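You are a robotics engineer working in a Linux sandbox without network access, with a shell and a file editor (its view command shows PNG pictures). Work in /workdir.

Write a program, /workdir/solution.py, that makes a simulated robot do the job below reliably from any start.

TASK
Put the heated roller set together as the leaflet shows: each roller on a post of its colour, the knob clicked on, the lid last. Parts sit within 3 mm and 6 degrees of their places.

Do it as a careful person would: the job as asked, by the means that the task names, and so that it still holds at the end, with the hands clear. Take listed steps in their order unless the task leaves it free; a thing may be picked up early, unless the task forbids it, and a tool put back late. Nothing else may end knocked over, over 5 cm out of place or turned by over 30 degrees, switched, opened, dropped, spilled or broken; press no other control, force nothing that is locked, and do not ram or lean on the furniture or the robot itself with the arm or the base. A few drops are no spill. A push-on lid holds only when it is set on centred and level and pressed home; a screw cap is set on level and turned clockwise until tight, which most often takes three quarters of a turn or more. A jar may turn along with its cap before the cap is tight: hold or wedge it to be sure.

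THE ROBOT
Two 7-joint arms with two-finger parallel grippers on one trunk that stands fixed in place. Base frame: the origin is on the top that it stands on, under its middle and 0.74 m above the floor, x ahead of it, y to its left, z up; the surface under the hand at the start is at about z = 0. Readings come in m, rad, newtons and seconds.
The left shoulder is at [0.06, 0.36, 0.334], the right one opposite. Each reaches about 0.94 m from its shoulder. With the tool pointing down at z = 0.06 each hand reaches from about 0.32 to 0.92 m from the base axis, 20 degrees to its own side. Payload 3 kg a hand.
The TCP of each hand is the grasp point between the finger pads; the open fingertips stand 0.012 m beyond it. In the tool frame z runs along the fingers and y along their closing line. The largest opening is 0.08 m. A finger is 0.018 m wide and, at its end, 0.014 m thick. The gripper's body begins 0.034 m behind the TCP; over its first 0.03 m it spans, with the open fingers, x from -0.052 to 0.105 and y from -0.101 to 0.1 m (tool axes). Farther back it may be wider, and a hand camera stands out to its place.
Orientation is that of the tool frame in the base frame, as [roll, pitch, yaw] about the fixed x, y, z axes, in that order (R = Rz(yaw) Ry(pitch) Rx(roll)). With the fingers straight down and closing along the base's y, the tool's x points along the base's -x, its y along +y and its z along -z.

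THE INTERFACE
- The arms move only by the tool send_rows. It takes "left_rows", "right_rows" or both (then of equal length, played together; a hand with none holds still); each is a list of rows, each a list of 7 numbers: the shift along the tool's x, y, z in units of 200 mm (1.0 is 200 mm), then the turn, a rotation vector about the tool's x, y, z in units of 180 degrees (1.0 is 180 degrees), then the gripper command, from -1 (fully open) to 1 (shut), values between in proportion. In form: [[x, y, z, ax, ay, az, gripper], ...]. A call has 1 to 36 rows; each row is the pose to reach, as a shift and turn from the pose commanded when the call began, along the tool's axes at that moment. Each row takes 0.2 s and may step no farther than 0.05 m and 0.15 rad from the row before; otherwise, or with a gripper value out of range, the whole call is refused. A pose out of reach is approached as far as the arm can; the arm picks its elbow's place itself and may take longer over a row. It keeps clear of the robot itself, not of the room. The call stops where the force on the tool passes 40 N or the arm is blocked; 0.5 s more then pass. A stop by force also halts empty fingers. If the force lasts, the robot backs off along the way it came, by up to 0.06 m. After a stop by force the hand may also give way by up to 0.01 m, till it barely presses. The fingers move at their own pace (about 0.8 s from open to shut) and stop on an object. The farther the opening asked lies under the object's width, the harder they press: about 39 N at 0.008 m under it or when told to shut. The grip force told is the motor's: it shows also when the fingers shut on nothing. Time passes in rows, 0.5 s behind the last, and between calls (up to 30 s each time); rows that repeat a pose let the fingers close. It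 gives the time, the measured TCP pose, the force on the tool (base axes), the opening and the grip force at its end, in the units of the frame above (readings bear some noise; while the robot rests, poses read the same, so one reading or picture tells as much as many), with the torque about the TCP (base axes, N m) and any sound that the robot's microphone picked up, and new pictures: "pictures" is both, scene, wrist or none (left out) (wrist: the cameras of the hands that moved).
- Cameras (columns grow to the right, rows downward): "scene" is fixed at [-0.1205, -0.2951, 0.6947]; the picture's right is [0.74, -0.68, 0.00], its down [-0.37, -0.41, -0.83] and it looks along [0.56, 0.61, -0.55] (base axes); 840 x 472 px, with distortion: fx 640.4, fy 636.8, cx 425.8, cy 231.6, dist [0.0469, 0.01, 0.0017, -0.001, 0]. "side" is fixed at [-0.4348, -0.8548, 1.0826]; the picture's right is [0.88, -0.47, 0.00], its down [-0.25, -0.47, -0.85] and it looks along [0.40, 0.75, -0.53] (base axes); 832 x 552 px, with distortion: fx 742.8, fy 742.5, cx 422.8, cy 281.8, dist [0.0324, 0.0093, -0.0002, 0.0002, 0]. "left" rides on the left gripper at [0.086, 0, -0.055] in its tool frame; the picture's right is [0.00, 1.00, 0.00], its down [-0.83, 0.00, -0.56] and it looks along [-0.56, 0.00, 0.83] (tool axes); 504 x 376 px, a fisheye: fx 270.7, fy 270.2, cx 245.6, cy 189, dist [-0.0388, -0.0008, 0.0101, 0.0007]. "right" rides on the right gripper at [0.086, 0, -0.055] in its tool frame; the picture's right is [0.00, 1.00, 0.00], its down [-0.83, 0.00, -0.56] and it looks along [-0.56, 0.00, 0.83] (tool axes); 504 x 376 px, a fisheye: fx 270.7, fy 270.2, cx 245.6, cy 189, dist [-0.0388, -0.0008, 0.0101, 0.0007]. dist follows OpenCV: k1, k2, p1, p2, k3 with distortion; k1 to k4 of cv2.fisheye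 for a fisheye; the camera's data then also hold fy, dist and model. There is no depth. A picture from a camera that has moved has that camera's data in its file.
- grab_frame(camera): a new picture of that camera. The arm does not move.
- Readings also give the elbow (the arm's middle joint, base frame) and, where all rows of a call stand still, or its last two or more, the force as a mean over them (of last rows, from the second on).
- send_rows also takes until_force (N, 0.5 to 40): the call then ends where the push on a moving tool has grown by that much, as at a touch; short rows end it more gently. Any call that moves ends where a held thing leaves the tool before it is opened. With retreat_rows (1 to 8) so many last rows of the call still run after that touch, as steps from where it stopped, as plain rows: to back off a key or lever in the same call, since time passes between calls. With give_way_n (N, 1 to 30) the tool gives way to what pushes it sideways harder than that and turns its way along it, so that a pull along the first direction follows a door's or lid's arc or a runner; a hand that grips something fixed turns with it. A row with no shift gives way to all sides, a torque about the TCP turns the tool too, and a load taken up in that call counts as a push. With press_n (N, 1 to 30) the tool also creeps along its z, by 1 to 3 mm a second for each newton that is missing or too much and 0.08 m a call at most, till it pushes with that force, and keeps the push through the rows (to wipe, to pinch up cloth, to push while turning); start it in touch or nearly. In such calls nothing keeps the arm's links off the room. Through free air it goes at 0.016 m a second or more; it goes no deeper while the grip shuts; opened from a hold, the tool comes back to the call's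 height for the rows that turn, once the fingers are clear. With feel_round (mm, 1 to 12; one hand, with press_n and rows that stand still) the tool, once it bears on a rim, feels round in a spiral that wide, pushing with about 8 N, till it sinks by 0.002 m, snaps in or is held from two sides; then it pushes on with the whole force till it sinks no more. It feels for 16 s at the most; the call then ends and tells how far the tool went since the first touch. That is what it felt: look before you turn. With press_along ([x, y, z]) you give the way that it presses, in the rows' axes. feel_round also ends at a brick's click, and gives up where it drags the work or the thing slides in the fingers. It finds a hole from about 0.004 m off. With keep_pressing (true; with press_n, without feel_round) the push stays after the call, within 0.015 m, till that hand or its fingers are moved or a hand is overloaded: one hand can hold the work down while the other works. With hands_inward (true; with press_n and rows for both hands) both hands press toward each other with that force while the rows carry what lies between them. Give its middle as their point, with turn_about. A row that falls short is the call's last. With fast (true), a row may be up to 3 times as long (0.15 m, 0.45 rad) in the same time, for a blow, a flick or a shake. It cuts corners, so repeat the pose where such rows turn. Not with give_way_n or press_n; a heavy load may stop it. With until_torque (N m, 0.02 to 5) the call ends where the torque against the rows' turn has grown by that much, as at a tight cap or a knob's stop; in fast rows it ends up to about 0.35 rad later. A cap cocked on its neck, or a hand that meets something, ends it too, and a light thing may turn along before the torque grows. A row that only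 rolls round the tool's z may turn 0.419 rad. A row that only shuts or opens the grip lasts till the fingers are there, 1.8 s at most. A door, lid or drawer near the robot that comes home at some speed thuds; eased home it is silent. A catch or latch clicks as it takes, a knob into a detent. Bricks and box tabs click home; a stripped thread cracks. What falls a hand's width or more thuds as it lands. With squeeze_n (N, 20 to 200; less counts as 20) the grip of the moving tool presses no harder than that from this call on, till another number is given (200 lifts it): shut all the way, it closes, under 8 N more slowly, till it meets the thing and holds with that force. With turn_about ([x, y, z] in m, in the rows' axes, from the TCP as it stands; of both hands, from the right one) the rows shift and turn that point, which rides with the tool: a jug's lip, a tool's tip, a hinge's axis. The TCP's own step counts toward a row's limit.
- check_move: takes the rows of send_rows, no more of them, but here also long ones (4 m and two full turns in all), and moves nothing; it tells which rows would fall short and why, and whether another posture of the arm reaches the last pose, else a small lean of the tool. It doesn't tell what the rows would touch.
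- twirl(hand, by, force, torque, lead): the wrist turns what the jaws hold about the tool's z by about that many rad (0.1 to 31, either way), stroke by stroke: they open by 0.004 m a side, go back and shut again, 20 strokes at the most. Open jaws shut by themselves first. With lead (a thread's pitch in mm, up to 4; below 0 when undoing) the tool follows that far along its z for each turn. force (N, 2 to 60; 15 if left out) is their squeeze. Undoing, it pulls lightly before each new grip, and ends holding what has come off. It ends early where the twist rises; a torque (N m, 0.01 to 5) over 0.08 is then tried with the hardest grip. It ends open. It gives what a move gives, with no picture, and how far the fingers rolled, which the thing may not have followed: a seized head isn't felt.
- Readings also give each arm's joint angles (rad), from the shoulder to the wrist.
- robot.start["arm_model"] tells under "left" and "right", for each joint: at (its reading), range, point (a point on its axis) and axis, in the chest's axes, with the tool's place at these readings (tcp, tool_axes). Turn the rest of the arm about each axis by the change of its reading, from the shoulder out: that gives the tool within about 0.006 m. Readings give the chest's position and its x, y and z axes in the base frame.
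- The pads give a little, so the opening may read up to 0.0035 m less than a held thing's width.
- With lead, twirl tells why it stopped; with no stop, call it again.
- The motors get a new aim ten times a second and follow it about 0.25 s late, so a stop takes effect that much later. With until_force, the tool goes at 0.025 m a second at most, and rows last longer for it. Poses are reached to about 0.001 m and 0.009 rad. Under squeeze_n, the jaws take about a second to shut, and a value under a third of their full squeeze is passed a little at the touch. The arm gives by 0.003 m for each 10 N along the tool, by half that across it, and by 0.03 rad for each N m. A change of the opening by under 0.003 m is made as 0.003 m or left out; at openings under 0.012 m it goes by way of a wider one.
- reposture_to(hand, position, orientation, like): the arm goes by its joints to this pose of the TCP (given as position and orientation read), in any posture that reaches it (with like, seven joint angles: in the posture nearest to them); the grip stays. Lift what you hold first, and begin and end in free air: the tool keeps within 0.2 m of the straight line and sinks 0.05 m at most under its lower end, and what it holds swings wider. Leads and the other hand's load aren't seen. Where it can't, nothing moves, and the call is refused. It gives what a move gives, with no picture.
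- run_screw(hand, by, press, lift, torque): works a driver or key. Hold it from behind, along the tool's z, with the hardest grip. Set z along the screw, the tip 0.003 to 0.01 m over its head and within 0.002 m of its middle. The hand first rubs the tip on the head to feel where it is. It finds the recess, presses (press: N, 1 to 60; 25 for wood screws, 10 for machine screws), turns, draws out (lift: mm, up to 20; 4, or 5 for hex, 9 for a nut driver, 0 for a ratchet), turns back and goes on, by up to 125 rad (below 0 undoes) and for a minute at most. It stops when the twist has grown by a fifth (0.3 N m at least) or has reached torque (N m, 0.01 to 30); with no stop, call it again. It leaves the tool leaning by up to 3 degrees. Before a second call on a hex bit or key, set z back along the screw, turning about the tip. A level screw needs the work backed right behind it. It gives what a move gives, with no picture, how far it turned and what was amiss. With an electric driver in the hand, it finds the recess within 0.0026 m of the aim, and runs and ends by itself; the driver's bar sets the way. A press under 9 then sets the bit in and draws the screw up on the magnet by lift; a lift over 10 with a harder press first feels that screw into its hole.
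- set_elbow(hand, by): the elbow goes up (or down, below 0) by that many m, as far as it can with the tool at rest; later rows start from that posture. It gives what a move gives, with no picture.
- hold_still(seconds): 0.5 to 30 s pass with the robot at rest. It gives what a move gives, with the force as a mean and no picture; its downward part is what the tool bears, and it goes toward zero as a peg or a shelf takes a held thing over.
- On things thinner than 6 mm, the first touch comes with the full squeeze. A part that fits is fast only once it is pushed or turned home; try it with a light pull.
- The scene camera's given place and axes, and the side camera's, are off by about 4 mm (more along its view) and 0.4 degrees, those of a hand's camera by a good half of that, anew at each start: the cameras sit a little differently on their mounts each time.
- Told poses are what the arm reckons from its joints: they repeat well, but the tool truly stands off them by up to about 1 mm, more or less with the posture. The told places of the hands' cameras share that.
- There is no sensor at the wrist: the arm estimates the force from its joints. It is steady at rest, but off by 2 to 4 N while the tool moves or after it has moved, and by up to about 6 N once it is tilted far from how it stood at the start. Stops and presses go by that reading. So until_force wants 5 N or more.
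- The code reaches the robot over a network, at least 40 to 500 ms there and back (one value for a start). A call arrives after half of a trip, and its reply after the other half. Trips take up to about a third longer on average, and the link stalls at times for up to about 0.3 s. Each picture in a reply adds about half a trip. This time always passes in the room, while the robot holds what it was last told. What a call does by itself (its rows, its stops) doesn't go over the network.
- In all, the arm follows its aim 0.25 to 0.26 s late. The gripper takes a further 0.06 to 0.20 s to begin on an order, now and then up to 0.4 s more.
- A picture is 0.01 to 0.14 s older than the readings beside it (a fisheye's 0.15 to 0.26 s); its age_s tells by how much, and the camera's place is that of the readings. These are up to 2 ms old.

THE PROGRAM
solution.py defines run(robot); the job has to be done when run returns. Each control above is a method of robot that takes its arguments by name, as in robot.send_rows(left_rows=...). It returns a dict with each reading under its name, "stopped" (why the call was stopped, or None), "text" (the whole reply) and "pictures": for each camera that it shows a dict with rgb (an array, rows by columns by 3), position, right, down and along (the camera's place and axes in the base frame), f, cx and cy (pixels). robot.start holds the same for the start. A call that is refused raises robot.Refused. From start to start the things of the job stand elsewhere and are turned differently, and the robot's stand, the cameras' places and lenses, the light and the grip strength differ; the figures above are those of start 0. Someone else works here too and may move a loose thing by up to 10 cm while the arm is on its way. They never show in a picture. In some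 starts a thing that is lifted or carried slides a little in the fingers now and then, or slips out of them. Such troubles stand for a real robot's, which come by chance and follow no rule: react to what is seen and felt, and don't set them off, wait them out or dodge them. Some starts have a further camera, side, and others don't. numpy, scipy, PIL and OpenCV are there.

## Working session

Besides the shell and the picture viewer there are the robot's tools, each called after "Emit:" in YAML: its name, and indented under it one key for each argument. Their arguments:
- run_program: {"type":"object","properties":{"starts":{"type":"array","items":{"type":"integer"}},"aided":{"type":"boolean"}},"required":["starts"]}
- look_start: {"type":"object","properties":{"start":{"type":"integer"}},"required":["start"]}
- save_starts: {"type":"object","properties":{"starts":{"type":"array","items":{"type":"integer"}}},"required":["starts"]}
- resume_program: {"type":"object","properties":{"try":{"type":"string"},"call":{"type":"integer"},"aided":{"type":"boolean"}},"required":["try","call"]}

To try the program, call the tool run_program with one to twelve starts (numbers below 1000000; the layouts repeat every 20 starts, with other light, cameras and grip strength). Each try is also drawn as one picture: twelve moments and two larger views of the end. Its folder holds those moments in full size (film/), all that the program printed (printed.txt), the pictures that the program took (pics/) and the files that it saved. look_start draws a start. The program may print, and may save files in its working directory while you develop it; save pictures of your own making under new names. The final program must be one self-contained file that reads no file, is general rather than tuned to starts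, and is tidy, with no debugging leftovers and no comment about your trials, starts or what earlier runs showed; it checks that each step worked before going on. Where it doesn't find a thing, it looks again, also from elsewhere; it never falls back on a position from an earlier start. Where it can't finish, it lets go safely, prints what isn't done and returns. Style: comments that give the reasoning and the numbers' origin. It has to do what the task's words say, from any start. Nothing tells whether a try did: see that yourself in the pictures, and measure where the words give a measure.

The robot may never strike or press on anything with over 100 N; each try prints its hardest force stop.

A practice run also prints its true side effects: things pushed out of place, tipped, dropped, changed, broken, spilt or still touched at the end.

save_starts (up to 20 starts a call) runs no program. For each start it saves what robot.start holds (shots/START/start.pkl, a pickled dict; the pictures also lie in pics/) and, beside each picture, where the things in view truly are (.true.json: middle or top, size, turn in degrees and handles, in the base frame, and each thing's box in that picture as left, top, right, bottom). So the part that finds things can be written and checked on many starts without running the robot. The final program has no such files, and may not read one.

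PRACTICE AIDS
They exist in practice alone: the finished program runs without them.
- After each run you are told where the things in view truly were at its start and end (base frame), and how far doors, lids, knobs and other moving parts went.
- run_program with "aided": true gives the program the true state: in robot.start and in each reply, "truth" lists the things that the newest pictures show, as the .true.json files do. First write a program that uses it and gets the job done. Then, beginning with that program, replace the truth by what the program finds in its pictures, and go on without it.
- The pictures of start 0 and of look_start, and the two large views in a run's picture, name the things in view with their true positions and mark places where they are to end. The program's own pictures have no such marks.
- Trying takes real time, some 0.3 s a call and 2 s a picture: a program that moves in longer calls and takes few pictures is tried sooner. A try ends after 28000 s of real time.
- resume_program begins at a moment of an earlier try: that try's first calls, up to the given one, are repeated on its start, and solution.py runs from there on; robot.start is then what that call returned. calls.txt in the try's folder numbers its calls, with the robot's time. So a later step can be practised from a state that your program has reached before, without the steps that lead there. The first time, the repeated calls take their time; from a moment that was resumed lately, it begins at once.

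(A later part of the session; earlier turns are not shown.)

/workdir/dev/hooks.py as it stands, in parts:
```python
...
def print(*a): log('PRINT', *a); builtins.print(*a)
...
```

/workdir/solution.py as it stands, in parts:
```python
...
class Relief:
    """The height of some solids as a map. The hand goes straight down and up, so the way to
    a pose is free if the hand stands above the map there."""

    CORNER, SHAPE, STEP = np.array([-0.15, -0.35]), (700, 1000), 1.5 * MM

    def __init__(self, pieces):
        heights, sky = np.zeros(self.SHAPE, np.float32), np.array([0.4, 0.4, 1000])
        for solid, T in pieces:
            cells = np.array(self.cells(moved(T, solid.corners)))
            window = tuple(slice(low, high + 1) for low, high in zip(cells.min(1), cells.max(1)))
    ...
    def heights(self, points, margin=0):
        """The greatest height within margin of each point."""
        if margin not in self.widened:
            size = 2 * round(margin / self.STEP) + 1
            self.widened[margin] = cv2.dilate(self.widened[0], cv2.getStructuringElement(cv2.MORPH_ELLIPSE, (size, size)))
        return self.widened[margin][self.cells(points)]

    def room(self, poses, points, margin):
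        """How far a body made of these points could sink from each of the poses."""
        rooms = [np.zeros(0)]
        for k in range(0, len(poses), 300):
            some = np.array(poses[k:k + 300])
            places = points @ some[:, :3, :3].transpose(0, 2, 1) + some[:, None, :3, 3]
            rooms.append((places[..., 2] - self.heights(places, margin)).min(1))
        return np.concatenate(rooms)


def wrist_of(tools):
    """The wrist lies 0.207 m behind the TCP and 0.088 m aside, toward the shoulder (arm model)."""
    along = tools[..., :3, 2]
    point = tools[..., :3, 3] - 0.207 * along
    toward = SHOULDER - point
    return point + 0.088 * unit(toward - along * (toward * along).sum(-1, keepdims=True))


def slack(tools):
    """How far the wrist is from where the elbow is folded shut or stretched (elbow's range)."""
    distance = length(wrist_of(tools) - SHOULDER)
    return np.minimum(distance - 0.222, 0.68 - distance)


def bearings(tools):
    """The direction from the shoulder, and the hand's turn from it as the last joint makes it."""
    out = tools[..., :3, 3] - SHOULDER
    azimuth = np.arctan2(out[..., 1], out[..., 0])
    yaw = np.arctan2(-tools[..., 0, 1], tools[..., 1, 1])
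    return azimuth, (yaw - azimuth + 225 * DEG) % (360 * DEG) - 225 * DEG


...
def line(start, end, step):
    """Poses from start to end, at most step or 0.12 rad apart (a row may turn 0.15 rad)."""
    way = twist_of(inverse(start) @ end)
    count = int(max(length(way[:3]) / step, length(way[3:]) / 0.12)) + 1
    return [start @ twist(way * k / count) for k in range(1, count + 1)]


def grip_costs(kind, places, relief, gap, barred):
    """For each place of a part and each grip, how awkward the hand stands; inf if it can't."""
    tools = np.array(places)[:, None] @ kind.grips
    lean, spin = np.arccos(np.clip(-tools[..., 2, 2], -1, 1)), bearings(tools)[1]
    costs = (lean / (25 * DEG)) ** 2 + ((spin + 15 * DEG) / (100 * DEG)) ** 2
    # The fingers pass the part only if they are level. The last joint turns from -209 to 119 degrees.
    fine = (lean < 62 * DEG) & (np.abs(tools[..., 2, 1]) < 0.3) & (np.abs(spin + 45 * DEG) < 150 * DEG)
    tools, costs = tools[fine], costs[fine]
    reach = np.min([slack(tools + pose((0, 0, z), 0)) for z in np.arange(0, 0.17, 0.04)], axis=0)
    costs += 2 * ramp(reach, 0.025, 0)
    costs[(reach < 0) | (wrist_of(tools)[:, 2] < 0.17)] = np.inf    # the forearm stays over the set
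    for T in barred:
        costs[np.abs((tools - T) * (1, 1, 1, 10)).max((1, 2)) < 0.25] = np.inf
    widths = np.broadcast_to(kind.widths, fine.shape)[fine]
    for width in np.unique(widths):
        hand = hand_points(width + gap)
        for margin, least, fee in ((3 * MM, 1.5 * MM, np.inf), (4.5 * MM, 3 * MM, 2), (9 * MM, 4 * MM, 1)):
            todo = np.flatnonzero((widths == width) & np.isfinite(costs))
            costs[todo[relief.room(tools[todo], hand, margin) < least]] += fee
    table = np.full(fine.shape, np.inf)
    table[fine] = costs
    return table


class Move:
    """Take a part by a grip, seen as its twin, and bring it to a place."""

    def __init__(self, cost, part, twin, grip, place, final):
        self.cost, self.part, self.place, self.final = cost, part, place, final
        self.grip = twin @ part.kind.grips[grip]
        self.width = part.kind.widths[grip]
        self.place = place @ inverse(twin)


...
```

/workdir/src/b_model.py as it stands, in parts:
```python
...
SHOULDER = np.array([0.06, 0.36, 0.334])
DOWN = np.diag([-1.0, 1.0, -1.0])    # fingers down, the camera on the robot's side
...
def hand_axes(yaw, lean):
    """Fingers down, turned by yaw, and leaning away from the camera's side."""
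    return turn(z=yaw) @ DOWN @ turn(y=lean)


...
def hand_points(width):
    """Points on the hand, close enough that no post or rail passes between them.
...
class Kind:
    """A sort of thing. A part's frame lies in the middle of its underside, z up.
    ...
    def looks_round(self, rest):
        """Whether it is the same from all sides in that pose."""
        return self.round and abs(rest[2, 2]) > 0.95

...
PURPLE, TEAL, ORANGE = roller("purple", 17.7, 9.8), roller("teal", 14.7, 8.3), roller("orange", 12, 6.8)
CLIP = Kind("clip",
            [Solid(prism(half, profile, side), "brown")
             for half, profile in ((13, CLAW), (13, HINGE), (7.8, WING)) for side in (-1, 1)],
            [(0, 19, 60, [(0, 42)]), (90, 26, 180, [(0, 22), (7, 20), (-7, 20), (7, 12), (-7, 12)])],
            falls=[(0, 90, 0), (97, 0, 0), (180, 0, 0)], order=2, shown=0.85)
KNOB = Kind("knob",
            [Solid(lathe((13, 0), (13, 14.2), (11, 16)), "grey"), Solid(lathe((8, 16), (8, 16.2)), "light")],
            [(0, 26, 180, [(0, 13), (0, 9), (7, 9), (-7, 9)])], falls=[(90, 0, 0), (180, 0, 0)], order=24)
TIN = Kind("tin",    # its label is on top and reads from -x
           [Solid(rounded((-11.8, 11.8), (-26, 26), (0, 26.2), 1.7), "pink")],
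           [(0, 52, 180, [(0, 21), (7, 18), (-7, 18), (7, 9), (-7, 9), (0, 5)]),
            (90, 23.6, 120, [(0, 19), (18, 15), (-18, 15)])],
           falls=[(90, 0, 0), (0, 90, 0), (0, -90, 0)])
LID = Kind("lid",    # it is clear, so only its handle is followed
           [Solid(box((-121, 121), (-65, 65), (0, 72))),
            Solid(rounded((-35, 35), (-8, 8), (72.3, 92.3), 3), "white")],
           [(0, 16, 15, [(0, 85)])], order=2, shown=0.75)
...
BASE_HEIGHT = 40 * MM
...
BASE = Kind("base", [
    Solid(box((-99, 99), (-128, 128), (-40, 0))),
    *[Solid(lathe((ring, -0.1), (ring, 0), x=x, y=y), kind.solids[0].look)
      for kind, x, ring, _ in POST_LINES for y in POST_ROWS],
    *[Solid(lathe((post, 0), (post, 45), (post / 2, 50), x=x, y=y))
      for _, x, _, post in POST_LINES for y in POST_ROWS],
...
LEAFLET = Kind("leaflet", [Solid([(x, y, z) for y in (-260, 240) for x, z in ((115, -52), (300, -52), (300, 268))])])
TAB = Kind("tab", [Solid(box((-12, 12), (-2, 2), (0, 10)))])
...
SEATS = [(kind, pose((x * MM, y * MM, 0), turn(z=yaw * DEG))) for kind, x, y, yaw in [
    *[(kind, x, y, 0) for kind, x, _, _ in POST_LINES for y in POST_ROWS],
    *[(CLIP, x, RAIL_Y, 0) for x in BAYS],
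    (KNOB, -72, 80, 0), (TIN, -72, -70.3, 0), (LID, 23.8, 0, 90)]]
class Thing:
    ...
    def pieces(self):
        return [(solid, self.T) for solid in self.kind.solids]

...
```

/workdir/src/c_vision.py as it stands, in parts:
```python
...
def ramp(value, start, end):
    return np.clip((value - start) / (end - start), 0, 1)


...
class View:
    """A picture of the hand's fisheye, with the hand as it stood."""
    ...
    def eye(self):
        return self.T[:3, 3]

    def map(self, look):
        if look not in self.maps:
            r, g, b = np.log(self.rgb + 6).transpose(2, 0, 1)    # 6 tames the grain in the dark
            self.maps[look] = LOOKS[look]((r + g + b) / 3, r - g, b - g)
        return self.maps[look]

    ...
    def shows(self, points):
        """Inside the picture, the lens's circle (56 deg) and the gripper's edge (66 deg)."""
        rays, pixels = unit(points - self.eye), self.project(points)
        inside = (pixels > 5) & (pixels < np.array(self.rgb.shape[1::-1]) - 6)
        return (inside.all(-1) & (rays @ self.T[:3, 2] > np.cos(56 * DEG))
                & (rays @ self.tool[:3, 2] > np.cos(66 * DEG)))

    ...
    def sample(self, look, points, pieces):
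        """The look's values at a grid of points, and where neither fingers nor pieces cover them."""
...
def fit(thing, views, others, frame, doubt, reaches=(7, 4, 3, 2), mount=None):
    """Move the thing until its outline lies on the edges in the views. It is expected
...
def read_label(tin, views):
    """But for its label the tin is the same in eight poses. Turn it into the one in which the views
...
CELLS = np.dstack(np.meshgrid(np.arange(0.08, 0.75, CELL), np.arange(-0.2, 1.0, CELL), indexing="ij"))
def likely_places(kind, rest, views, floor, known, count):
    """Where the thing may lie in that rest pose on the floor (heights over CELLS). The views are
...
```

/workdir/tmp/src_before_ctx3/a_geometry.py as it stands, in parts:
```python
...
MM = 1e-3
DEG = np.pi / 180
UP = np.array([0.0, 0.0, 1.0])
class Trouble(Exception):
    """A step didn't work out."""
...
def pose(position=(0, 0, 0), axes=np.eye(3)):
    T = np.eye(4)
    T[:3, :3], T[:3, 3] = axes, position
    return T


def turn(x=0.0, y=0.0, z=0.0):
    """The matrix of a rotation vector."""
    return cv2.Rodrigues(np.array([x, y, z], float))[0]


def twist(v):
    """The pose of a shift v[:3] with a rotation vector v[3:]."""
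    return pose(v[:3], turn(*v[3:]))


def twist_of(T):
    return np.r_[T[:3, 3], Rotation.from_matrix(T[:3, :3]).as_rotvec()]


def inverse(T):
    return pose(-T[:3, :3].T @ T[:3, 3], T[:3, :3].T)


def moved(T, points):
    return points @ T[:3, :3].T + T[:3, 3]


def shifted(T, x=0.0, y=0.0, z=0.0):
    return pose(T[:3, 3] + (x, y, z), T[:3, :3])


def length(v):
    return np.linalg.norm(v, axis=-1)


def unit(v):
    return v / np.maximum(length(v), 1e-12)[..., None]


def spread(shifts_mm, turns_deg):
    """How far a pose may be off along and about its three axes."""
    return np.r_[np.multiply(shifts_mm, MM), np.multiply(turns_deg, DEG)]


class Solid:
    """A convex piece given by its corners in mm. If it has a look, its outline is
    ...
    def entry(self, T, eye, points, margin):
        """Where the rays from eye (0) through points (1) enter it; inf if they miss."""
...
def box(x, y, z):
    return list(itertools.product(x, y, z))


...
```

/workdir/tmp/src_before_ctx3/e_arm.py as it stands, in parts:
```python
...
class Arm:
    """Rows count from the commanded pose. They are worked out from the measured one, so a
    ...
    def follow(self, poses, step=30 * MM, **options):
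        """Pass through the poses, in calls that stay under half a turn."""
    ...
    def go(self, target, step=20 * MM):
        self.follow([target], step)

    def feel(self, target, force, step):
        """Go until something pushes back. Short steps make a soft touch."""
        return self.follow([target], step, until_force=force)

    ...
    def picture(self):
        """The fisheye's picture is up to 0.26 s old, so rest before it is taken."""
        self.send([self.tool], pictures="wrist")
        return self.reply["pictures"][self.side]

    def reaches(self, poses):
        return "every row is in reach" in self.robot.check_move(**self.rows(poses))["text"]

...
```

```bash
cd /workdir && sed -i '/^    return legibility$/d' src/c_vision.py && cat > src/d_plan.py <<'E'


# ------------------------------------------------------------------ planning

APPROACH_GAP = 10 * MM    # the fingers come down this much wider than the part
RELEASE_GAP = 5 * MM      # and leave it with this much, to stay off its neighbours
CRUISE = 0.18             # at this height of the tool a held part clears the set
STOP_COST = 10            # setting a part down to take it anew is as bad as a very awkward grip


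class Relief:
    """The height of some solids as a map. The hand goes straight down and up, so the way to
    a pose is free if the hand stands above the map there."""

    CORNER, SHAPE, STEP = np.array([-0.15, -0.35]), (700, 1000), 1.5 * MM

    def __init__(self, pieces):
        heights, sky = np.zeros(self.SHAPE, np.float32), np.array([0.4, 0.4, 1000])
        for solid, T in pieces:
            cells = np.array(self.cells(moved(T, solid.corners)))
            window = tuple(slice(low, high + 1) for low, high in zip(cells.min(1), cells.max(1)))
            xy = np.dstack(np.mgrid[window]) * self.STEP + self.CORNER
            tops = (1 - solid.entry(T, sky, np.dstack([xy, 0 * xy[..., 0]]), 0)) * sky[2]
            heights[window] = np.maximum(heights[window], tops)
        self.widened = {0: heights}

    def cells(self, points):
        cells = np.clip((points[..., :2] - self.CORNER) / self.STEP + 0.5, 0, np.subtract(self.SHAPE, 1))
        return cells[..., 0].astype(int), cells[..., 1].astype(int)

    def heights(self, points, margin=0):
        """The greatest height within margin of each point."""
        if margin not in self.widened:
            disc = cv2.getStructuringElement(cv2.MORPH_ELLIPSE, (2 * round(margin / self.STEP) + 1,) * 2)
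            self.widened[margin] = cv2.dilate(self.widened[0], disc)
        return self.widened[margin][self.cells(points)]

    def room(self, poses, points, margin):
        """How far a body made of these points could sink from each of the poses."""
        rooms = [np.zeros(0)]
        for k in range(0, len(poses), 300):
            some = np.array(poses[k:k + 300])
            places = points @ some[:, :3, :3].transpose(0, 2, 1) + some[:, None, :3, 3]
            rooms.append((places[..., 2] - self.heights(places, margin)).min(1))
        return np.concatenate(rooms)


def lifted(tools, level):
    """The same poses, raised to that height where they are under it."""
    tools = np.array(tools)
    tools[..., 2, 3] = np.maximum(tools[..., 2, 3], level)
    return tools


def wrist_of(tools):
    """The wrist lies 0.207 m behind the TCP and 0.088 m aside, toward the shoulder (arm model)."""
    along = tools[..., :3, 2]
    point = tools[..., :3, 3] - 0.207 * along
    toward = SHOULDER - point
    return point + 0.088 * unit(toward - along * (toward * along).sum(-1, keepdims=True))


def slack(tools):
    """How far the wrist is from where the elbow is folded shut or stretched (elbow's range)."""
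    distance = length(wrist_of(tools) - SHOULDER)
    return np.minimum(distance - 0.222, 0.68 - distance)


def bearings(tools):
    """The direction from the shoulder, and the hand's turn from it as the last joint makes it."""
    out = tools[..., :3, 3] - SHOULDER
    azimuth = np.arctan2(out[..., 1], out[..., 0])
    yaw = np.arctan2(-tools[..., 0, 1], tools[..., 1, 1])
    return azimuth, (yaw - azimuth + 225 * DEG) % (360 * DEG) - 225 * DEG


def line(start, end, step):
    """Poses from start to end, at most step or 0.12 rad apart (a row may turn 0.15 rad)."""
    way = twist_of(inverse(start) @ end)
    count = int(max(length(way[:3]) / step, length(way[3:]) / 0.12)) + 1
    return [start @ twist(way * k / count) for k in range(1, count + 1)]


def arc(start, end):
    """Tool poses from start to end round the shoulder, bulging out where the arm would fold up."""
    def polar(T):
        azimuth, spin = bearings(T)
        lean = twist_of(pose(axes=hand_axes(azimuth + spin, 0).T @ T[:3, :3]))[3:]
        return np.r_[azimuth, spin, length((T[:3, 3] - SHOULDER)[:2]), T[2, 3], lean]

    a, b = polar(start), polar(end)
    change = np.abs((b - a) * (1, 0.5, 3, 0, 1, 1, 1)).max()
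    poses = []
    for share in np.linspace(0, 1, min(int(change / 0.1) + 2, 13))[1:-1]:
        azimuth, spin, radius, z, *lean = a + share * (b - a)
        out = np.array([np.cos(azimuth), np.sin(azimuth), 0])
        T = pose(SHOULDER * (1, 1, 0) + radius * out + z * UP, hand_axes(azimuth + spin, 0) @ turn(*lean))
        while slack(T) < 0.04 * np.sin(np.pi * share) * min(change, 1) and radius < 0.5:
            T, radius = shifted(T, *(3 * MM * out)), radius + 3 * MM
        poses.append(T)
    return [start, *poses, end]


def flight(start, end, relief, points, lowest):
    """From over start to over end, as low as clears everything and keeps the points over lowest.
    The clearance allows for a part that has slid in the fingers."""
    level = 0
    for _ in range(3):    # the arc changes with its height
        poses = arc(*lifted([start, end], level))
        dense = np.array(poses[:1] + [T for a, b in zip(poses, poses[1:]) for T in line(a, b, 10 * MM)])
        heights = dense[:, 2, 3] - relief.room(dense, points, 12 * MM) + 14 * MM
        level = max(level, heights.max(), lowest - (dense[:, 2, :3] @ points.T).min())
    return list(lifted(poses, level))


def grip_costs(kind, places, relief, gap, barred):
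    """For each place of a part and each grip, how awkward the hand stands; inf if it can't."""
    tools = np.array(places)[:, None] @ kind.grips
    lean, spin = np.arccos(np.clip(-tools[..., 2, 2], -1, 1)), bearings(tools)[1]
    costs = (lean / (25 * DEG)) ** 2 + ((spin + 15 * DEG) / (100 * DEG)) ** 2
    # The fingers pass the part only if they are level. The last joint turns from -209 to 119 degrees.
    fine = (lean < 62 * DEG) & (np.abs(tools[..., 2, 1]) < 0.3) & (np.abs(spin + 45 * DEG) < 150 * DEG)
    tools, costs = tools[fine], costs[fine]
    reach = np.min([slack(lifted(tools, level)) for level in np.linspace(0, CRUISE, 7)], axis=0)
    costs += 2 * ramp(reach, 0.025, 0)
    costs[(reach < 0) | (wrist_of(tools)[:, 2] < 0.17)] = np.inf    # the forearm stays over the set
    for T in barred:    # alike within 25 mm and 15 degrees
        costs[np.abs((tools - T) * (1, 1, 1, 10)).max((1, 2)) < 0.25] += 15
    widths = np.broadcast_to(kind.widths, fine.shape)[fine]
    for width in np.unique(widths):
        hand = hand_points(width + gap)
        # The room that the hand has aside and below in mm, and the fee for having less.
        for aside, below, fee in ((1.5, 1.5, np.inf), (3, 1.5, 6), (4.5, 3, 2), (9, 4, 1)):
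            todo = np.flatnonzero((widths == width) & np.isfinite(costs))
            costs[todo[relief.room(tools[todo], hand, aside * MM) < below * MM]] += fee
    table = np.full(fine.shape, np.inf)
    table[fine] = costs
    return table


class Move:
    """Take a part by a grip, seen as its twin, and bring it to a place."""

    def __init__(self, cost, part, twin, grip, place, final):
        self.cost, self.part, self.final = cost, part, final
        self.grip = twin @ part.kind.grips[grip]
        self.width = part.kind.widths[grip]
        self.origin, self.place = part.T, place @ inverse(twin)
        self.ends = [self.origin @ self.grip, self.place @ self.grip]


def cheapest(moves):
    return min(filter(None, moves), key=lambda move: move.cost, default=None)


def plan(part, seat, relief, spots, barred):
    """The best first move toward the seat. Without spots it is straight there, by a grip that suits
    both ends. With them it is to a spot, in a pose from which the part can go on (set upright, say);
    with no seat, any pose will do."""
    kind = part.kind
    twins = kind.twins if kind.round else kind.twins[:1]    # the other grips are listed from both sides
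    here = grip_costs(kind, [part.T @ twin for twin in twins], relief, APPROACH_GAP, barred) + kind.costs
    if np.isinf(here).all():
        return None

    def best(places, costs):
        totals = here.min(0) + costs
        place, grip = np.unravel_index(totals.argmin(), totals.shape)
        if np.isfinite(totals[place, grip]):
            return Move(totals[place, grip], part, twins[here[:, grip].argmin()], grip, places[place], not spots)

    seats = [] if seat is None else [seat @ twin for twin in kind.twins]
    finish = grip_costs(kind, seats, relief, RELEASE_GAP, barred) if seats else np.zeros((1, 1))
    if not spots:
        return best(seats, finish) if seats else None
    for rests in (kind.rests[:1], kind.rests):
        places = [pose(spot, turn(z=yaw * DEG)) @ rest for spot in spots for yaw in range(0, 360, 30) for rest in rests]
        table = grip_costs(kind, places, relief, APPROACH_GAP, barred)
        table[relief.room(places, kind.points, 12 * MM) < -1 * MM] = np.inf
        onward = finish
        for _ in range(2):    # a part that lies upside down takes two stops
            onward = table + (table + kind.costs + onward.min(0)).min(1, keepdims=True) + STOP_COST
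            move = best(places, onward)
            if move:
                return move
E
cat > src/f_job.py <<'E'


# ------------------------------------------------------------------ what is where

def lookout(azimuth, radius, spin, lean, z=0.26):
    """A pose of the hand round the shoulder, in degrees and m."""
    out = np.array([np.cos(azimuth * DEG), np.sin(azimuth * DEG), 0])
    return pose(SHOULDER * (1, 1, 0) + radius * out + z * UP, hand_axes((azimuth + spin) * DEG, lean * DEG))


# The first sweep sees all that the arm works on from two sides; the others are for what it misses.
SWEEPS = [[lookout(azimuth, 0.35, 0, 30) for azimuth in (50, 20, -10, -40)],
          [lookout(azimuth, 0.44, 0, 10, 0.24) for azimuth in (-50, -15, 20, 55)],
          [lookout(azimuth, 0.36, spin, 10, 0.22)
           for azimuth, spin in ((40, -90), (0, -90), (-35, -90), (-35, 90), (5, 90))]]
HOME = lookout(-20, 0.36, -15, 15)

# How far off a pose may be: of a part that was seen before, one that is only guessed, one that may
# lean on something, and one in the fingers (tool axes; the pads fix y and two turns, and a slide
# goes along z or about y).
SEEN = spread((2, 2, 0.7), (0.3, 0.3, 4))
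GUESSED = spread((8, 8, 4), (0.3, 0.3, 25))
TUMBLED = spread((10, 10, 12), (25, 25, 25))
HELD = spread((1.5, 0.7, 3), (0.5, 2.5, 0.7))

# A match has a support of about 1. Things that merely lie alike get up to 0.5.
SURE, LIKELY = 0.8, 0.55


class Scene:
    """What the program knows of the table."""

    def __init__(self, base):
        self.base = base
        self.fixed = [base, Thing(LEAFLET, base.T)]
        self.board = self.plank((-900, -900), (900, 900))    # until the parts show its size
        self.parts = []
        self.spots = []    # bare places to set a part down on
        self.clicked = False

    def plank(self, low, high):
        solid = Solid(box((low[0], high[0]), (low[1], high[1]), (-60, -BASE_HEIGHT / MM)))
        return Thing(Kind("board", [solid]), self.base.T)

    def others(self, *parts):
        return [thing for thing in self.fixed + self.parts if thing not in parts]

    def relief(self, *without):
        return Relief([piece for thing in self.others(*without) + [self.board] for piece in thing.pieces])

    def in_seat(self, part, seat):
        """The seats leave about 1 mm of play, and a part that misses one stands 8 mm higher or more.
        The limits lie between, with room for the fit's error."""
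        for twin in part.kind.twins:
            off = twist_of(inverse(seat) @ part.T @ twin)
            if length(off[:3]) < 4.5 * MM and length(off[3:5] if part.kind.round else off[3:]) < 8 * DEG:
                return part.kind is not KNOB or self.clicked
        return False

    def left_to_do(self):
        """The empty seats in the leaflet's order, and the loose parts."""
        seats, loose = [], list(self.parts)
        for kind, seat in SEATS:
            seated = [part for part in loose if part.kind is kind and self.in_seat(part, self.base.T @ seat)]
            if seated:
                loose.remove(seated[0])
            else:
                seats.append((kind, self.base.T @ seat))
        return seats, loose

    def missing(self, kind):
        return sum(other is kind for other, _ in SEATS) - sum(part.kind is kind for part in self.parts)

    def match(self, part, views, doubt):
        """Fit a copy of the part to the views. Gives its support, the copy, and how many points
        of its outline were in view."""
        copy = Thing(part.kind, part.T)
        share, seen = fit(copy, views, self.others(part), pose(part.centre), doubt)
        return share / part.kind.shown, copy, seen

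    def guesses(self, kind, views):
        """Poses in which a part may be, in groups from likely to unlikely: in a seat, standing,
        fallen over, and come down on other parts or on the posts."""
        yield [seat for other, seat in self.left_to_do()[0] if other is kind]
        floor = Relief([self.board.pieces[0], self.base.pieces[0]]).heights(CELLS)
        for rests, lift in ((kind.rests[:1], 0), (kind.rests[1:], 0), (kind.rests, 0.03), (kind.rests, 0.055)):
            count = self.missing(kind) + (7 if kind is LID else 3)    # white is common
            yield [place @ pose(axes=turn(z=yaw * DEG)) @ rest for rest in rests
                   for place in likely_places(kind, rest, views, floor + lift, self.others(), count)
                   for yaw in ((0,) if kind.looks_round(rest) else (0, 45, 90, 135))]

    def seek(self, kind, views, found):
        """Add the missing parts of a kind, the best supported first. Found holds earlier candidates."""
        def weigh(part, doubt, fee):
            support, part, seen = self.match(part, views, doubt)
            return support * seen / (seen + 10) - fee, part    # a glimpse proves little

        def best(least):
            for support, part in sorted(found, key=lambda pair: -pair[0]):
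                if support > least and all(length(part.centre - other.centre) > 0.02 for other in self.parts):
                    yield part

        def accept(least):
            for part in itertools.islice(best(least), self.missing(kind)):
                self.parts.append(part)
                if kind is TIN:
                    read_label(part, views)
            return not self.missing(kind)

        for group in self.guesses(kind, views):
            found += [weigh(Thing(kind, T), GUESSED, 0.05 * (T[2, 2] < 0.9)) for T in group]
            if accept(SURE):
                return
        found += [weigh(weigh(part, TUMBLED, 0)[1], TUMBLED, 0.15) for part in itertools.islice(best(0.2), 8)]
        accept(LIKELY)

    def update(self, views):
        """Check the known parts against the views and look for the others. Tells whether all are found."""
        matches = [self.match(part, views, SEEN) for part in self.parts]
        # A part stays where it was unless it should show there and doesn't; even then that place has a start.
        self.parts = [part for support, part, seen in matches if support > SURE or seen < 20]
        for kind in (PURPLE, TEAL, ORANGE, TIN, LID, CLIP, KNOB):    # the plainest to see come first
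            if self.missing(kind):
                self.seek(kind, views, [(support + 0.2, part) for support, part, _ in matches if part.kind is kind])
        return len(self.parts) == len(SEATS)

    def lay_out(self, views):
        """Note the board that the set is laid out on, and bare spots on it and beside it."""
        to_base = inverse(self.base.T)
        corners = np.vstack([moved(to_base @ thing.T, thing.kind.corners) for thing in self.parts + [self.base]]) / MM
        self.board = self.plank(corners.min(0) - 25, corners.max(0) + 25)    # its margin
        self.fixed += [Thing(TAB, part.T) for part in self.parts if part.kind is CLIP]
        relief = Relief(self.board.pieces)
        patch = np.dstack(np.meshgrid(*[np.linspace(-0.04, 0.04, 27)] * 2, [0])).reshape(27, 27, 3)
        for azimuth, radius in itertools.product(range(-60, 61, 8), (0.36, 0.42, 0.48)):
            spot = lookout(azimuth, radius, 0, 0, 0)[:3, 3]
            under = relief.heights(spot + patch)
            if np.ptp(under) > 3 * MM:
                continue
            # Beside the board the camera has to show a bare table: no colour varies there.
            samples = (view.sample("tint", spot + patch, []) for view in views)
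            if under.min() > 3 * MM or any(free.all() and values.std() < 0.04 for values, free in samples):
                self.spots.append(spot + under.mean() * UP)

    def roomiest_spots(self):
        relief = self.relief()

        def clutter(spot):
            return sum(relief.heights(spot, margin) - spot[2] for margin in (0.03, 0.06, 0.12))

        free = [spot for spot in self.spots if relief.heights(spot, 0.03) < spot[2] + 3 * MM]
        return sorted(free, key=lambda spot: clutter(spot) + 0.2 * length(spot - self.base.centre))[:6:2]

    def next_move(self, barred):
        """A part into the next seat; failing that, to a spot on the way; failing that, another part aside."""
        ((kind, seat), *_), loose = self.left_to_do()
        if all(part.kind is not kind for part in loose):
            raise Trouble(f"a {kind.name} is missing")
        spots = self.roomiest_spots()

        def best(*without):
            reliefs = [(part, self.relief(part, *without)) for part in loose if part.kind is kind]
            direct = cheapest(plan(part, seat, relief, [], barred) for part, relief in reliefs)
            if direct and direct.cost < STOP_COST + 4:    # a second grip has its cost too
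                return direct
            return cheapest([direct] + [plan(part, seat, relief, spots, barred) for part, relief in reliefs])

        def set_aside(parts):
            return next(filter(None, (plan(part, None, self.relief(part), spots, barred) for part in parts)), None)

        move = set_aside(part for part in loose if part.kind is not LID and self.lies_on_base(part)) or best()
        wish = None if move else best(*loose)
        if wish:
            hand = hand_points(wish.width + APPROACH_GAP)
            rooms = {part: Relief(part.pieces).room(wish.ends, hand, 9 * MM).min() for part in loose}
            move = set_aside(sorted((part for part in loose if part is not wish.part), key=rooms.get)[:4])
        if not move:
            raise Trouble(f"no {kind.name} can be gripped")
        return move

    def lies_on_base(self, part):
        return np.all(np.abs(moved(inverse(self.base.T), part.centre)[:2]) < BASE.corners.max(0)[:2])


# ------------------------------------------------------------------ the job

# Shifts in mm to try when a part stops short of its seat, in rounds with a look before each.
# The seats have about 1 mm of play.
SEARCH = [[(0, 0)] + [(r * np.cos(a), r * np.sin(a)) for a in np.array(angles) * DEG]
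          for r, angles in ((1.0, (90, 270, 0, 180)), (1.7, (45, 225, 135, 315)), (2.6, range(0, 360, 45)))]


class Job:
    def __init__(self, robot):
        self.robot = robot
        self.arm = Arm(robot, "left")
        # The camera's told place and the tool's disagree by a millimetre or so, differently as the
        # hand turns. So the camera is reckoned from the tool, by a mount that is calibrated later.
        camera = robot.start["pictures"]["left"]
        axes = Rotation.from_matrix(np.transpose([camera[name] for name in ("right", "down", "along")]))
        self.mount = inverse(self.arm.tool) @ pose(camera["position"], axes.as_matrix())
        self.scene = None
        self.barred = []      # tool poses that didn't work out
        self.part = None      # what is in the fingers,
        self.held = None      # its pose in them,
        self.origin = None    # and where it was taken from
        self.setbacks = 0     # since the last part went home

    # -------------------------------------------------------------- getting about and looking

    def fly(self, target):
        """Go up and across to over the target. The empty hand also stays over the tallest
        roller, wherever someone may have put it."""
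        arm = self.arm
        relief = self.scene.relief(self.part) if self.scene else Relief([])
        points, lowest = hand_points(arm.width), 0.115
        if self.part:
            points, lowest = np.vstack([points, moved(self.held, self.part.kind.points)]), 0
        poses = flight(arm.tool, target, relief, points, lowest)
        if poses[0][2, 3] > arm.tool[2, 3] + 3 * MM:
            arm.go(poses[0])
        arm.follow(poses[1:])

    def look(self):
        return View(self.arm.picture(), self.arm.tool, self.arm.width, self.mount)

    def look_from(self, T):
        self.fly(T)
        self.arm.go(T)
        return self.look()

    def sweep(self, poses):
        ordered = min(poses, poses[::-1], key=lambda poses: length(poses[0][:3, 3] - self.arm.tool[:3, 3]))
        return [self.look_from(T) for T in ordered]

    def find_base(self):
        """Find the base by its coloured rings, and calibrate the camera's mount on them."""
        views = []
        for poses in SWEEPS:
            views += self.sweep(poses)
            floor = np.full(CELLS.shape[:2], BASE_HEIGHT + 10 * MM)    # on the table or on a board
            bases = [Thing(BASE, T) for T in likely_places(BASE, np.eye(4), views, floor, [], 3)]
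            doubt = spread((10, 10, 10), (0.1, 0.1, 5))
            shares = [fit(base, views, [], base.T, doubt, (8, 6, 4, 3))[0] for base in bases]
            if bases and max(shares) > 0.45:
                break
        else:
            raise Trouble("the base isn't to be seen")
        base = bases[np.argmax(shares)]
        # Seen from opposite sides, the mount's error (given as about 2 mm and 0.25 degrees) shows.
        over = base.T[:3, 3] + (0.02, 0, 0.13)
        views += [self.look_from(pose(over + (0, y, 0), hand_axes(yaw * DEG, lean * DEG)))
                  for y, yaw, lean in ((-0.03, -90, 0), (0, 0, 25), (0.05, 90, 10))]
        share, _ = fit(base, views, [], base.T, spread((5, 5, 3), (0.1, 0.1, 2)), (7, 5, 4, 3, 2, 2),
                       mount=spread((3, 3, 3), (0.3, 0.3, 0.3)))
        if share < 0.6:
            raise Trouble("the base isn't as the leaflet shows it")
        self.mount = inverse(views[0].tool) @ views[0].T
        return base, views

    def survey(self, least=1, views=()):
        """Look over the table in at least so many sweeps, and in more while something is missing."""
        views = list(views)
        for count, poses in enumerate(SWEEPS, 1):
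            if count > 1 or not views:
                views += self.sweep(poses)
            if count >= min(least, len(SWEEPS)) and self.scene.update(views):
                break
        return views

    def untwist(self):
        self.fly(HOME)
        self.arm.go(HOME)
        self.arm.untwist()

    def in_reach(self, move):
        """Ask the arm about the whole move before it begins."""
        pick, put = move.ends
        for again in (False, True):
            if again or self.arm.twisted:
                self.untwist()
            there, on = (arc(*lifted(ends, CRUISE)) + [ends[1]] for ends in ((self.arm.tool, pick), (pick, put)))
            if self.arm.reaches(there + on):
                return True
        self.barred.append(put if self.arm.reaches(there) else pick)
        return False

    # -------------------------------------------------------------- handling

    def pick(self, move):
        """Look from just over the part, since it or its neighbours may have been moved, and grip it."""
        arm, scene, part = self.arm, self.scene, move.part
        aim = move.ends[0]
        self.fly(aim)
        arm.opening = move.width + APPROACH_GAP
        bottom = moved(aim, hand_points(arm.opening))[:, 2].min()
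        arm.go(shifted(aim, z=max(35 * MM, 0.09 - bottom)))    # a roller on the board is 0.074 m high
        view = self.look()
        support, found, _ = scene.match(part, [view], SEEN)
        if support < (0.5 if self.setbacks < 2 else 0.35):
            scene.parts.remove(part)
            raise Trouble(f"the {part.kind.name} isn't where it was")
        for other in [] if self.setbacks else scene.left_to_do()[1]:
            if other is not part and length(other.centre - part.centre) < 0.16:
                support, _, seen = scene.match(other, [view], SEEN)
                if support < 0.45 and seen > 40:
                    raise Trouble(f"a {other.kind.name} isn't where it was")
        part.T = found.T
        aim = part.T @ move.grip
        arm.go(shifted(aim, z=arm.tool[2, 3] - aim[2, 3]))
        if arm.feel(aim, 8, 5 * MM) and arm.tool[2, 3] > aim[2, 3] + 3 * MM:
            self.barred.append(aim)
            raise Trouble(f"the hand met something beside the {part.kind.name}")
        arm.grip(0)
        if abs(arm.width - move.width + 1 * MM) > 3 * MM:    # the pads give about 1 mm
            arm.grip(max(arm.width, move.width) + RELEASE_GAP)
            raise Trouble(f"the fingers didn't close on the {part.kind.name}")
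        arm.holding = arm.width
        # The pads centre and square the part; the rest of the hand's error stays in the grip.
        off = twist_of(inverse(arm.tool) @ aim) * (1, 0, 1, 0, 1, 0)
        self.part, self.held, self.origin = part, twist(off) @ inverse(move.grip), part.T

    def aim_at(self, place, final):
        """Bring the held part to just over whatever stands in its place. Look at it and at the base
        in one picture, so that the camera's errors drop out. Gives the tool's pose for the place."""
        arm, scene, part = self.arm, self.scene, self.part
        depth = -scene.relief(part).room([place], part.kind.points, 3 * MM)[0]
        arm.go(shifted(place @ inverse(self.held), z=max(depth, 0) + 9 * MM))
        view = self.look()
        part.T = arm.tool @ self.held
        share, _ = fit(part, [view], scene.others(part), arm.tool, HELD, (12, 8, 5, 3, 2))
        if share > 0.4 * part.kind.shown:
            if part.kind is LID:    # the handle is too short to show a tilt, and the rim levels the lid
                grasp = inverse(self.held)
                part.T = part.T @ grasp @ pose(axes=(inverse(part.T @ grasp) @ arm.tool)[:3, :3]) @ self.held
            self.held = inverse(arm.tool) @ part.T
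        if final and part.kind is not LID:
            base = Thing(BASE, scene.base.T)
            doubt = spread((1, 1, 0.3), (0.05, 0.05, 0.1))
            if fit(base, [view], scene.parts, pose(place[:3, 3]), doubt, (4, 3, 2))[0] > 0.5:
                place = base.T @ inverse(scene.base.T) @ place
        return place @ inverse(self.held)

    def seat(self, place):
        """Feel the held part home, shifting it a little where it stops short. Whatever it can
        catch on (post, rail, rim) is 8 mm high or more."""
        arm, kind = self.arm, self.part.kind
        arm.heard = ""
        for shifts in SEARCH:
            goal = self.aim_at(place, True)
            for x, y in np.multiply(shifts, MM):
                arm.go(shifted(goal, x, y, arm.tool[2, 3] - goal[2, 3]))
                for force in (6, 14):
                    arm.feel(shifted(goal, x, y, -5 * MM), force, 2 * MM)
                    if arm.tool[2, 3] < goal[2, 3] + 4.5 * MM:
                        if kind is not KNOB or self.click():
                            self.part.T = place
                            return
                        break
                arm.go(shifted(arm.tool, z=4 * MM))
        self.barred.append(goal)
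        raise Trouble(f"the {kind.name} doesn't go home")

    def click(self):
        """Press the knob harder and harder until it is heard to snap on. A stop comes 0.25 s late and
        the arm gives 3 mm for 10 N, so longer steps pass the force by more: 45 N may be needed."""
        arm = self.arm
        for force, step in ((15, 1), (25, 1), (34, 1), (40, 1.5), (40, 3)):
            arm.feel(shifted(arm.tool, z=-20 * MM), force, step * MM)
            if "snap" in arm.heard or "click" in arm.heard:
                self.scene.clicked = True
                return True
        return False

    def set_down(self, place):
        arm, scene = self.arm, self.scene
        goal = self.aim_at(place, False)
        arm.go(shifted(goal, z=arm.tool[2, 3] - goal[2, 3]))
        touched = arm.feel(shifted(goal, z=-18 * MM), 6, 2 * MM)    # the table is 12 mm under the board
        if not touched or arm.tool[2, 3] > goal[2, 3] + 6 * MM:
            scene.spots = [spot for spot in scene.spots if length(spot - place[:3, 3]) > 0.05]
            raise Trouble(f"the {self.part.kind.name} can't stand there")
        self.part.T = arm.tool @ self.held

    def let_go(self):
        arm = self.arm
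        arm.grip(arm.width + 1 * MM + RELEASE_GAP)
        self.part = None
        arm.go(shifted(arm.tool, z=40 * MM), 10 * MM)

    def carry_out(self, move):
        self.pick(move)
        self.fly(move.place @ inverse(self.held))
        (self.seat if move.final else self.set_down)(move.place)
        self.let_go()
        if self.scene.match(move.part, [self.look()], SEEN)[0] < 0.45:
            raise Trouble(f"the {move.part.kind.name} didn't stay as it was put")

    def recover(self):
        """Get the hand empty and clear. A held part goes back to where it was taken from, or if that
        has failed, straight down until it rests."""
        arm = self.arm
        if self.part and arm.holding:
            origin, self.origin = self.origin, None
            if origin is None:
                arm.feel(shifted(arm.tool, z=-arm.tool[2, 3]), 6, 3 * MM)
                self.part.T = arm.tool @ self.held
            else:
                self.fly(origin @ inverse(self.held))
                self.set_down(origin)
            self.let_go()
        elif self.part:
            self.scene.parts.remove(self.part)
            self.part = None
        arm.go(lifted(arm.tool, CRUISE))
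        arm.grip(0.05)

    # -------------------------------------------------------------- the order of work

    def prepare(self):
        other = Arm(self.robot, "right")    # it waits on its own side
        other.go(pose((0.42, -0.40, max(other.tool[2, 3], 0.33)), DOWN), 40 * MM)
        base, views = self.find_base()
        self.scene = Scene(base)
        self.scene.lay_out(self.survey(2, views))

    def advance(self):
        """Make one move toward filling the next seat."""
        for _ in range(10):
            move = self.scene.next_move(self.barred)
            if self.in_reach(move):
                self.carry_out(move)
                self.setbacks = 0 if move.final else self.setbacks
                return
        raise Trouble(f"the {move.part.kind.name} is out of reach")

    def work(self):
        troubled, checked = False, False
        for _ in range(4 * len(SEATS)):
            try:
                if troubled:
                    self.recover()
                    if self.setbacks > 6:
                        return
                    if self.scene:
                        self.survey(self.setbacks)
                    troubled = False
                if not self.scene:
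                    self.prepare()
                seats = self.scene.left_to_do()[0]
                if not seats:
                    return
                if seats[0][0] is LID and not checked:    # the last chance to see that all is in place
                    self.survey()
                    checked = True
                else:
                    self.advance()
            except (Trouble, self.robot.Refused) as trouble:
                print("Setback:", trouble)
                troubled = True
                self.setbacks += 1
                if self.setbacks > 10:
                    return


def run(robot):
    job = Job(robot)
    job.work()
    try:
        job.fly(HOME)
    except (Trouble, robot.Refused) as trouble:
        print("The hand stays where it is:", trouble)
    left = [kind.name for kind, _ in (job.scene.left_to_do()[0] if job.scene else SEATS)]
    print("Not done: " + ", ".join(left) if left else "The set is together.")
E
```

```text
(no output)
```

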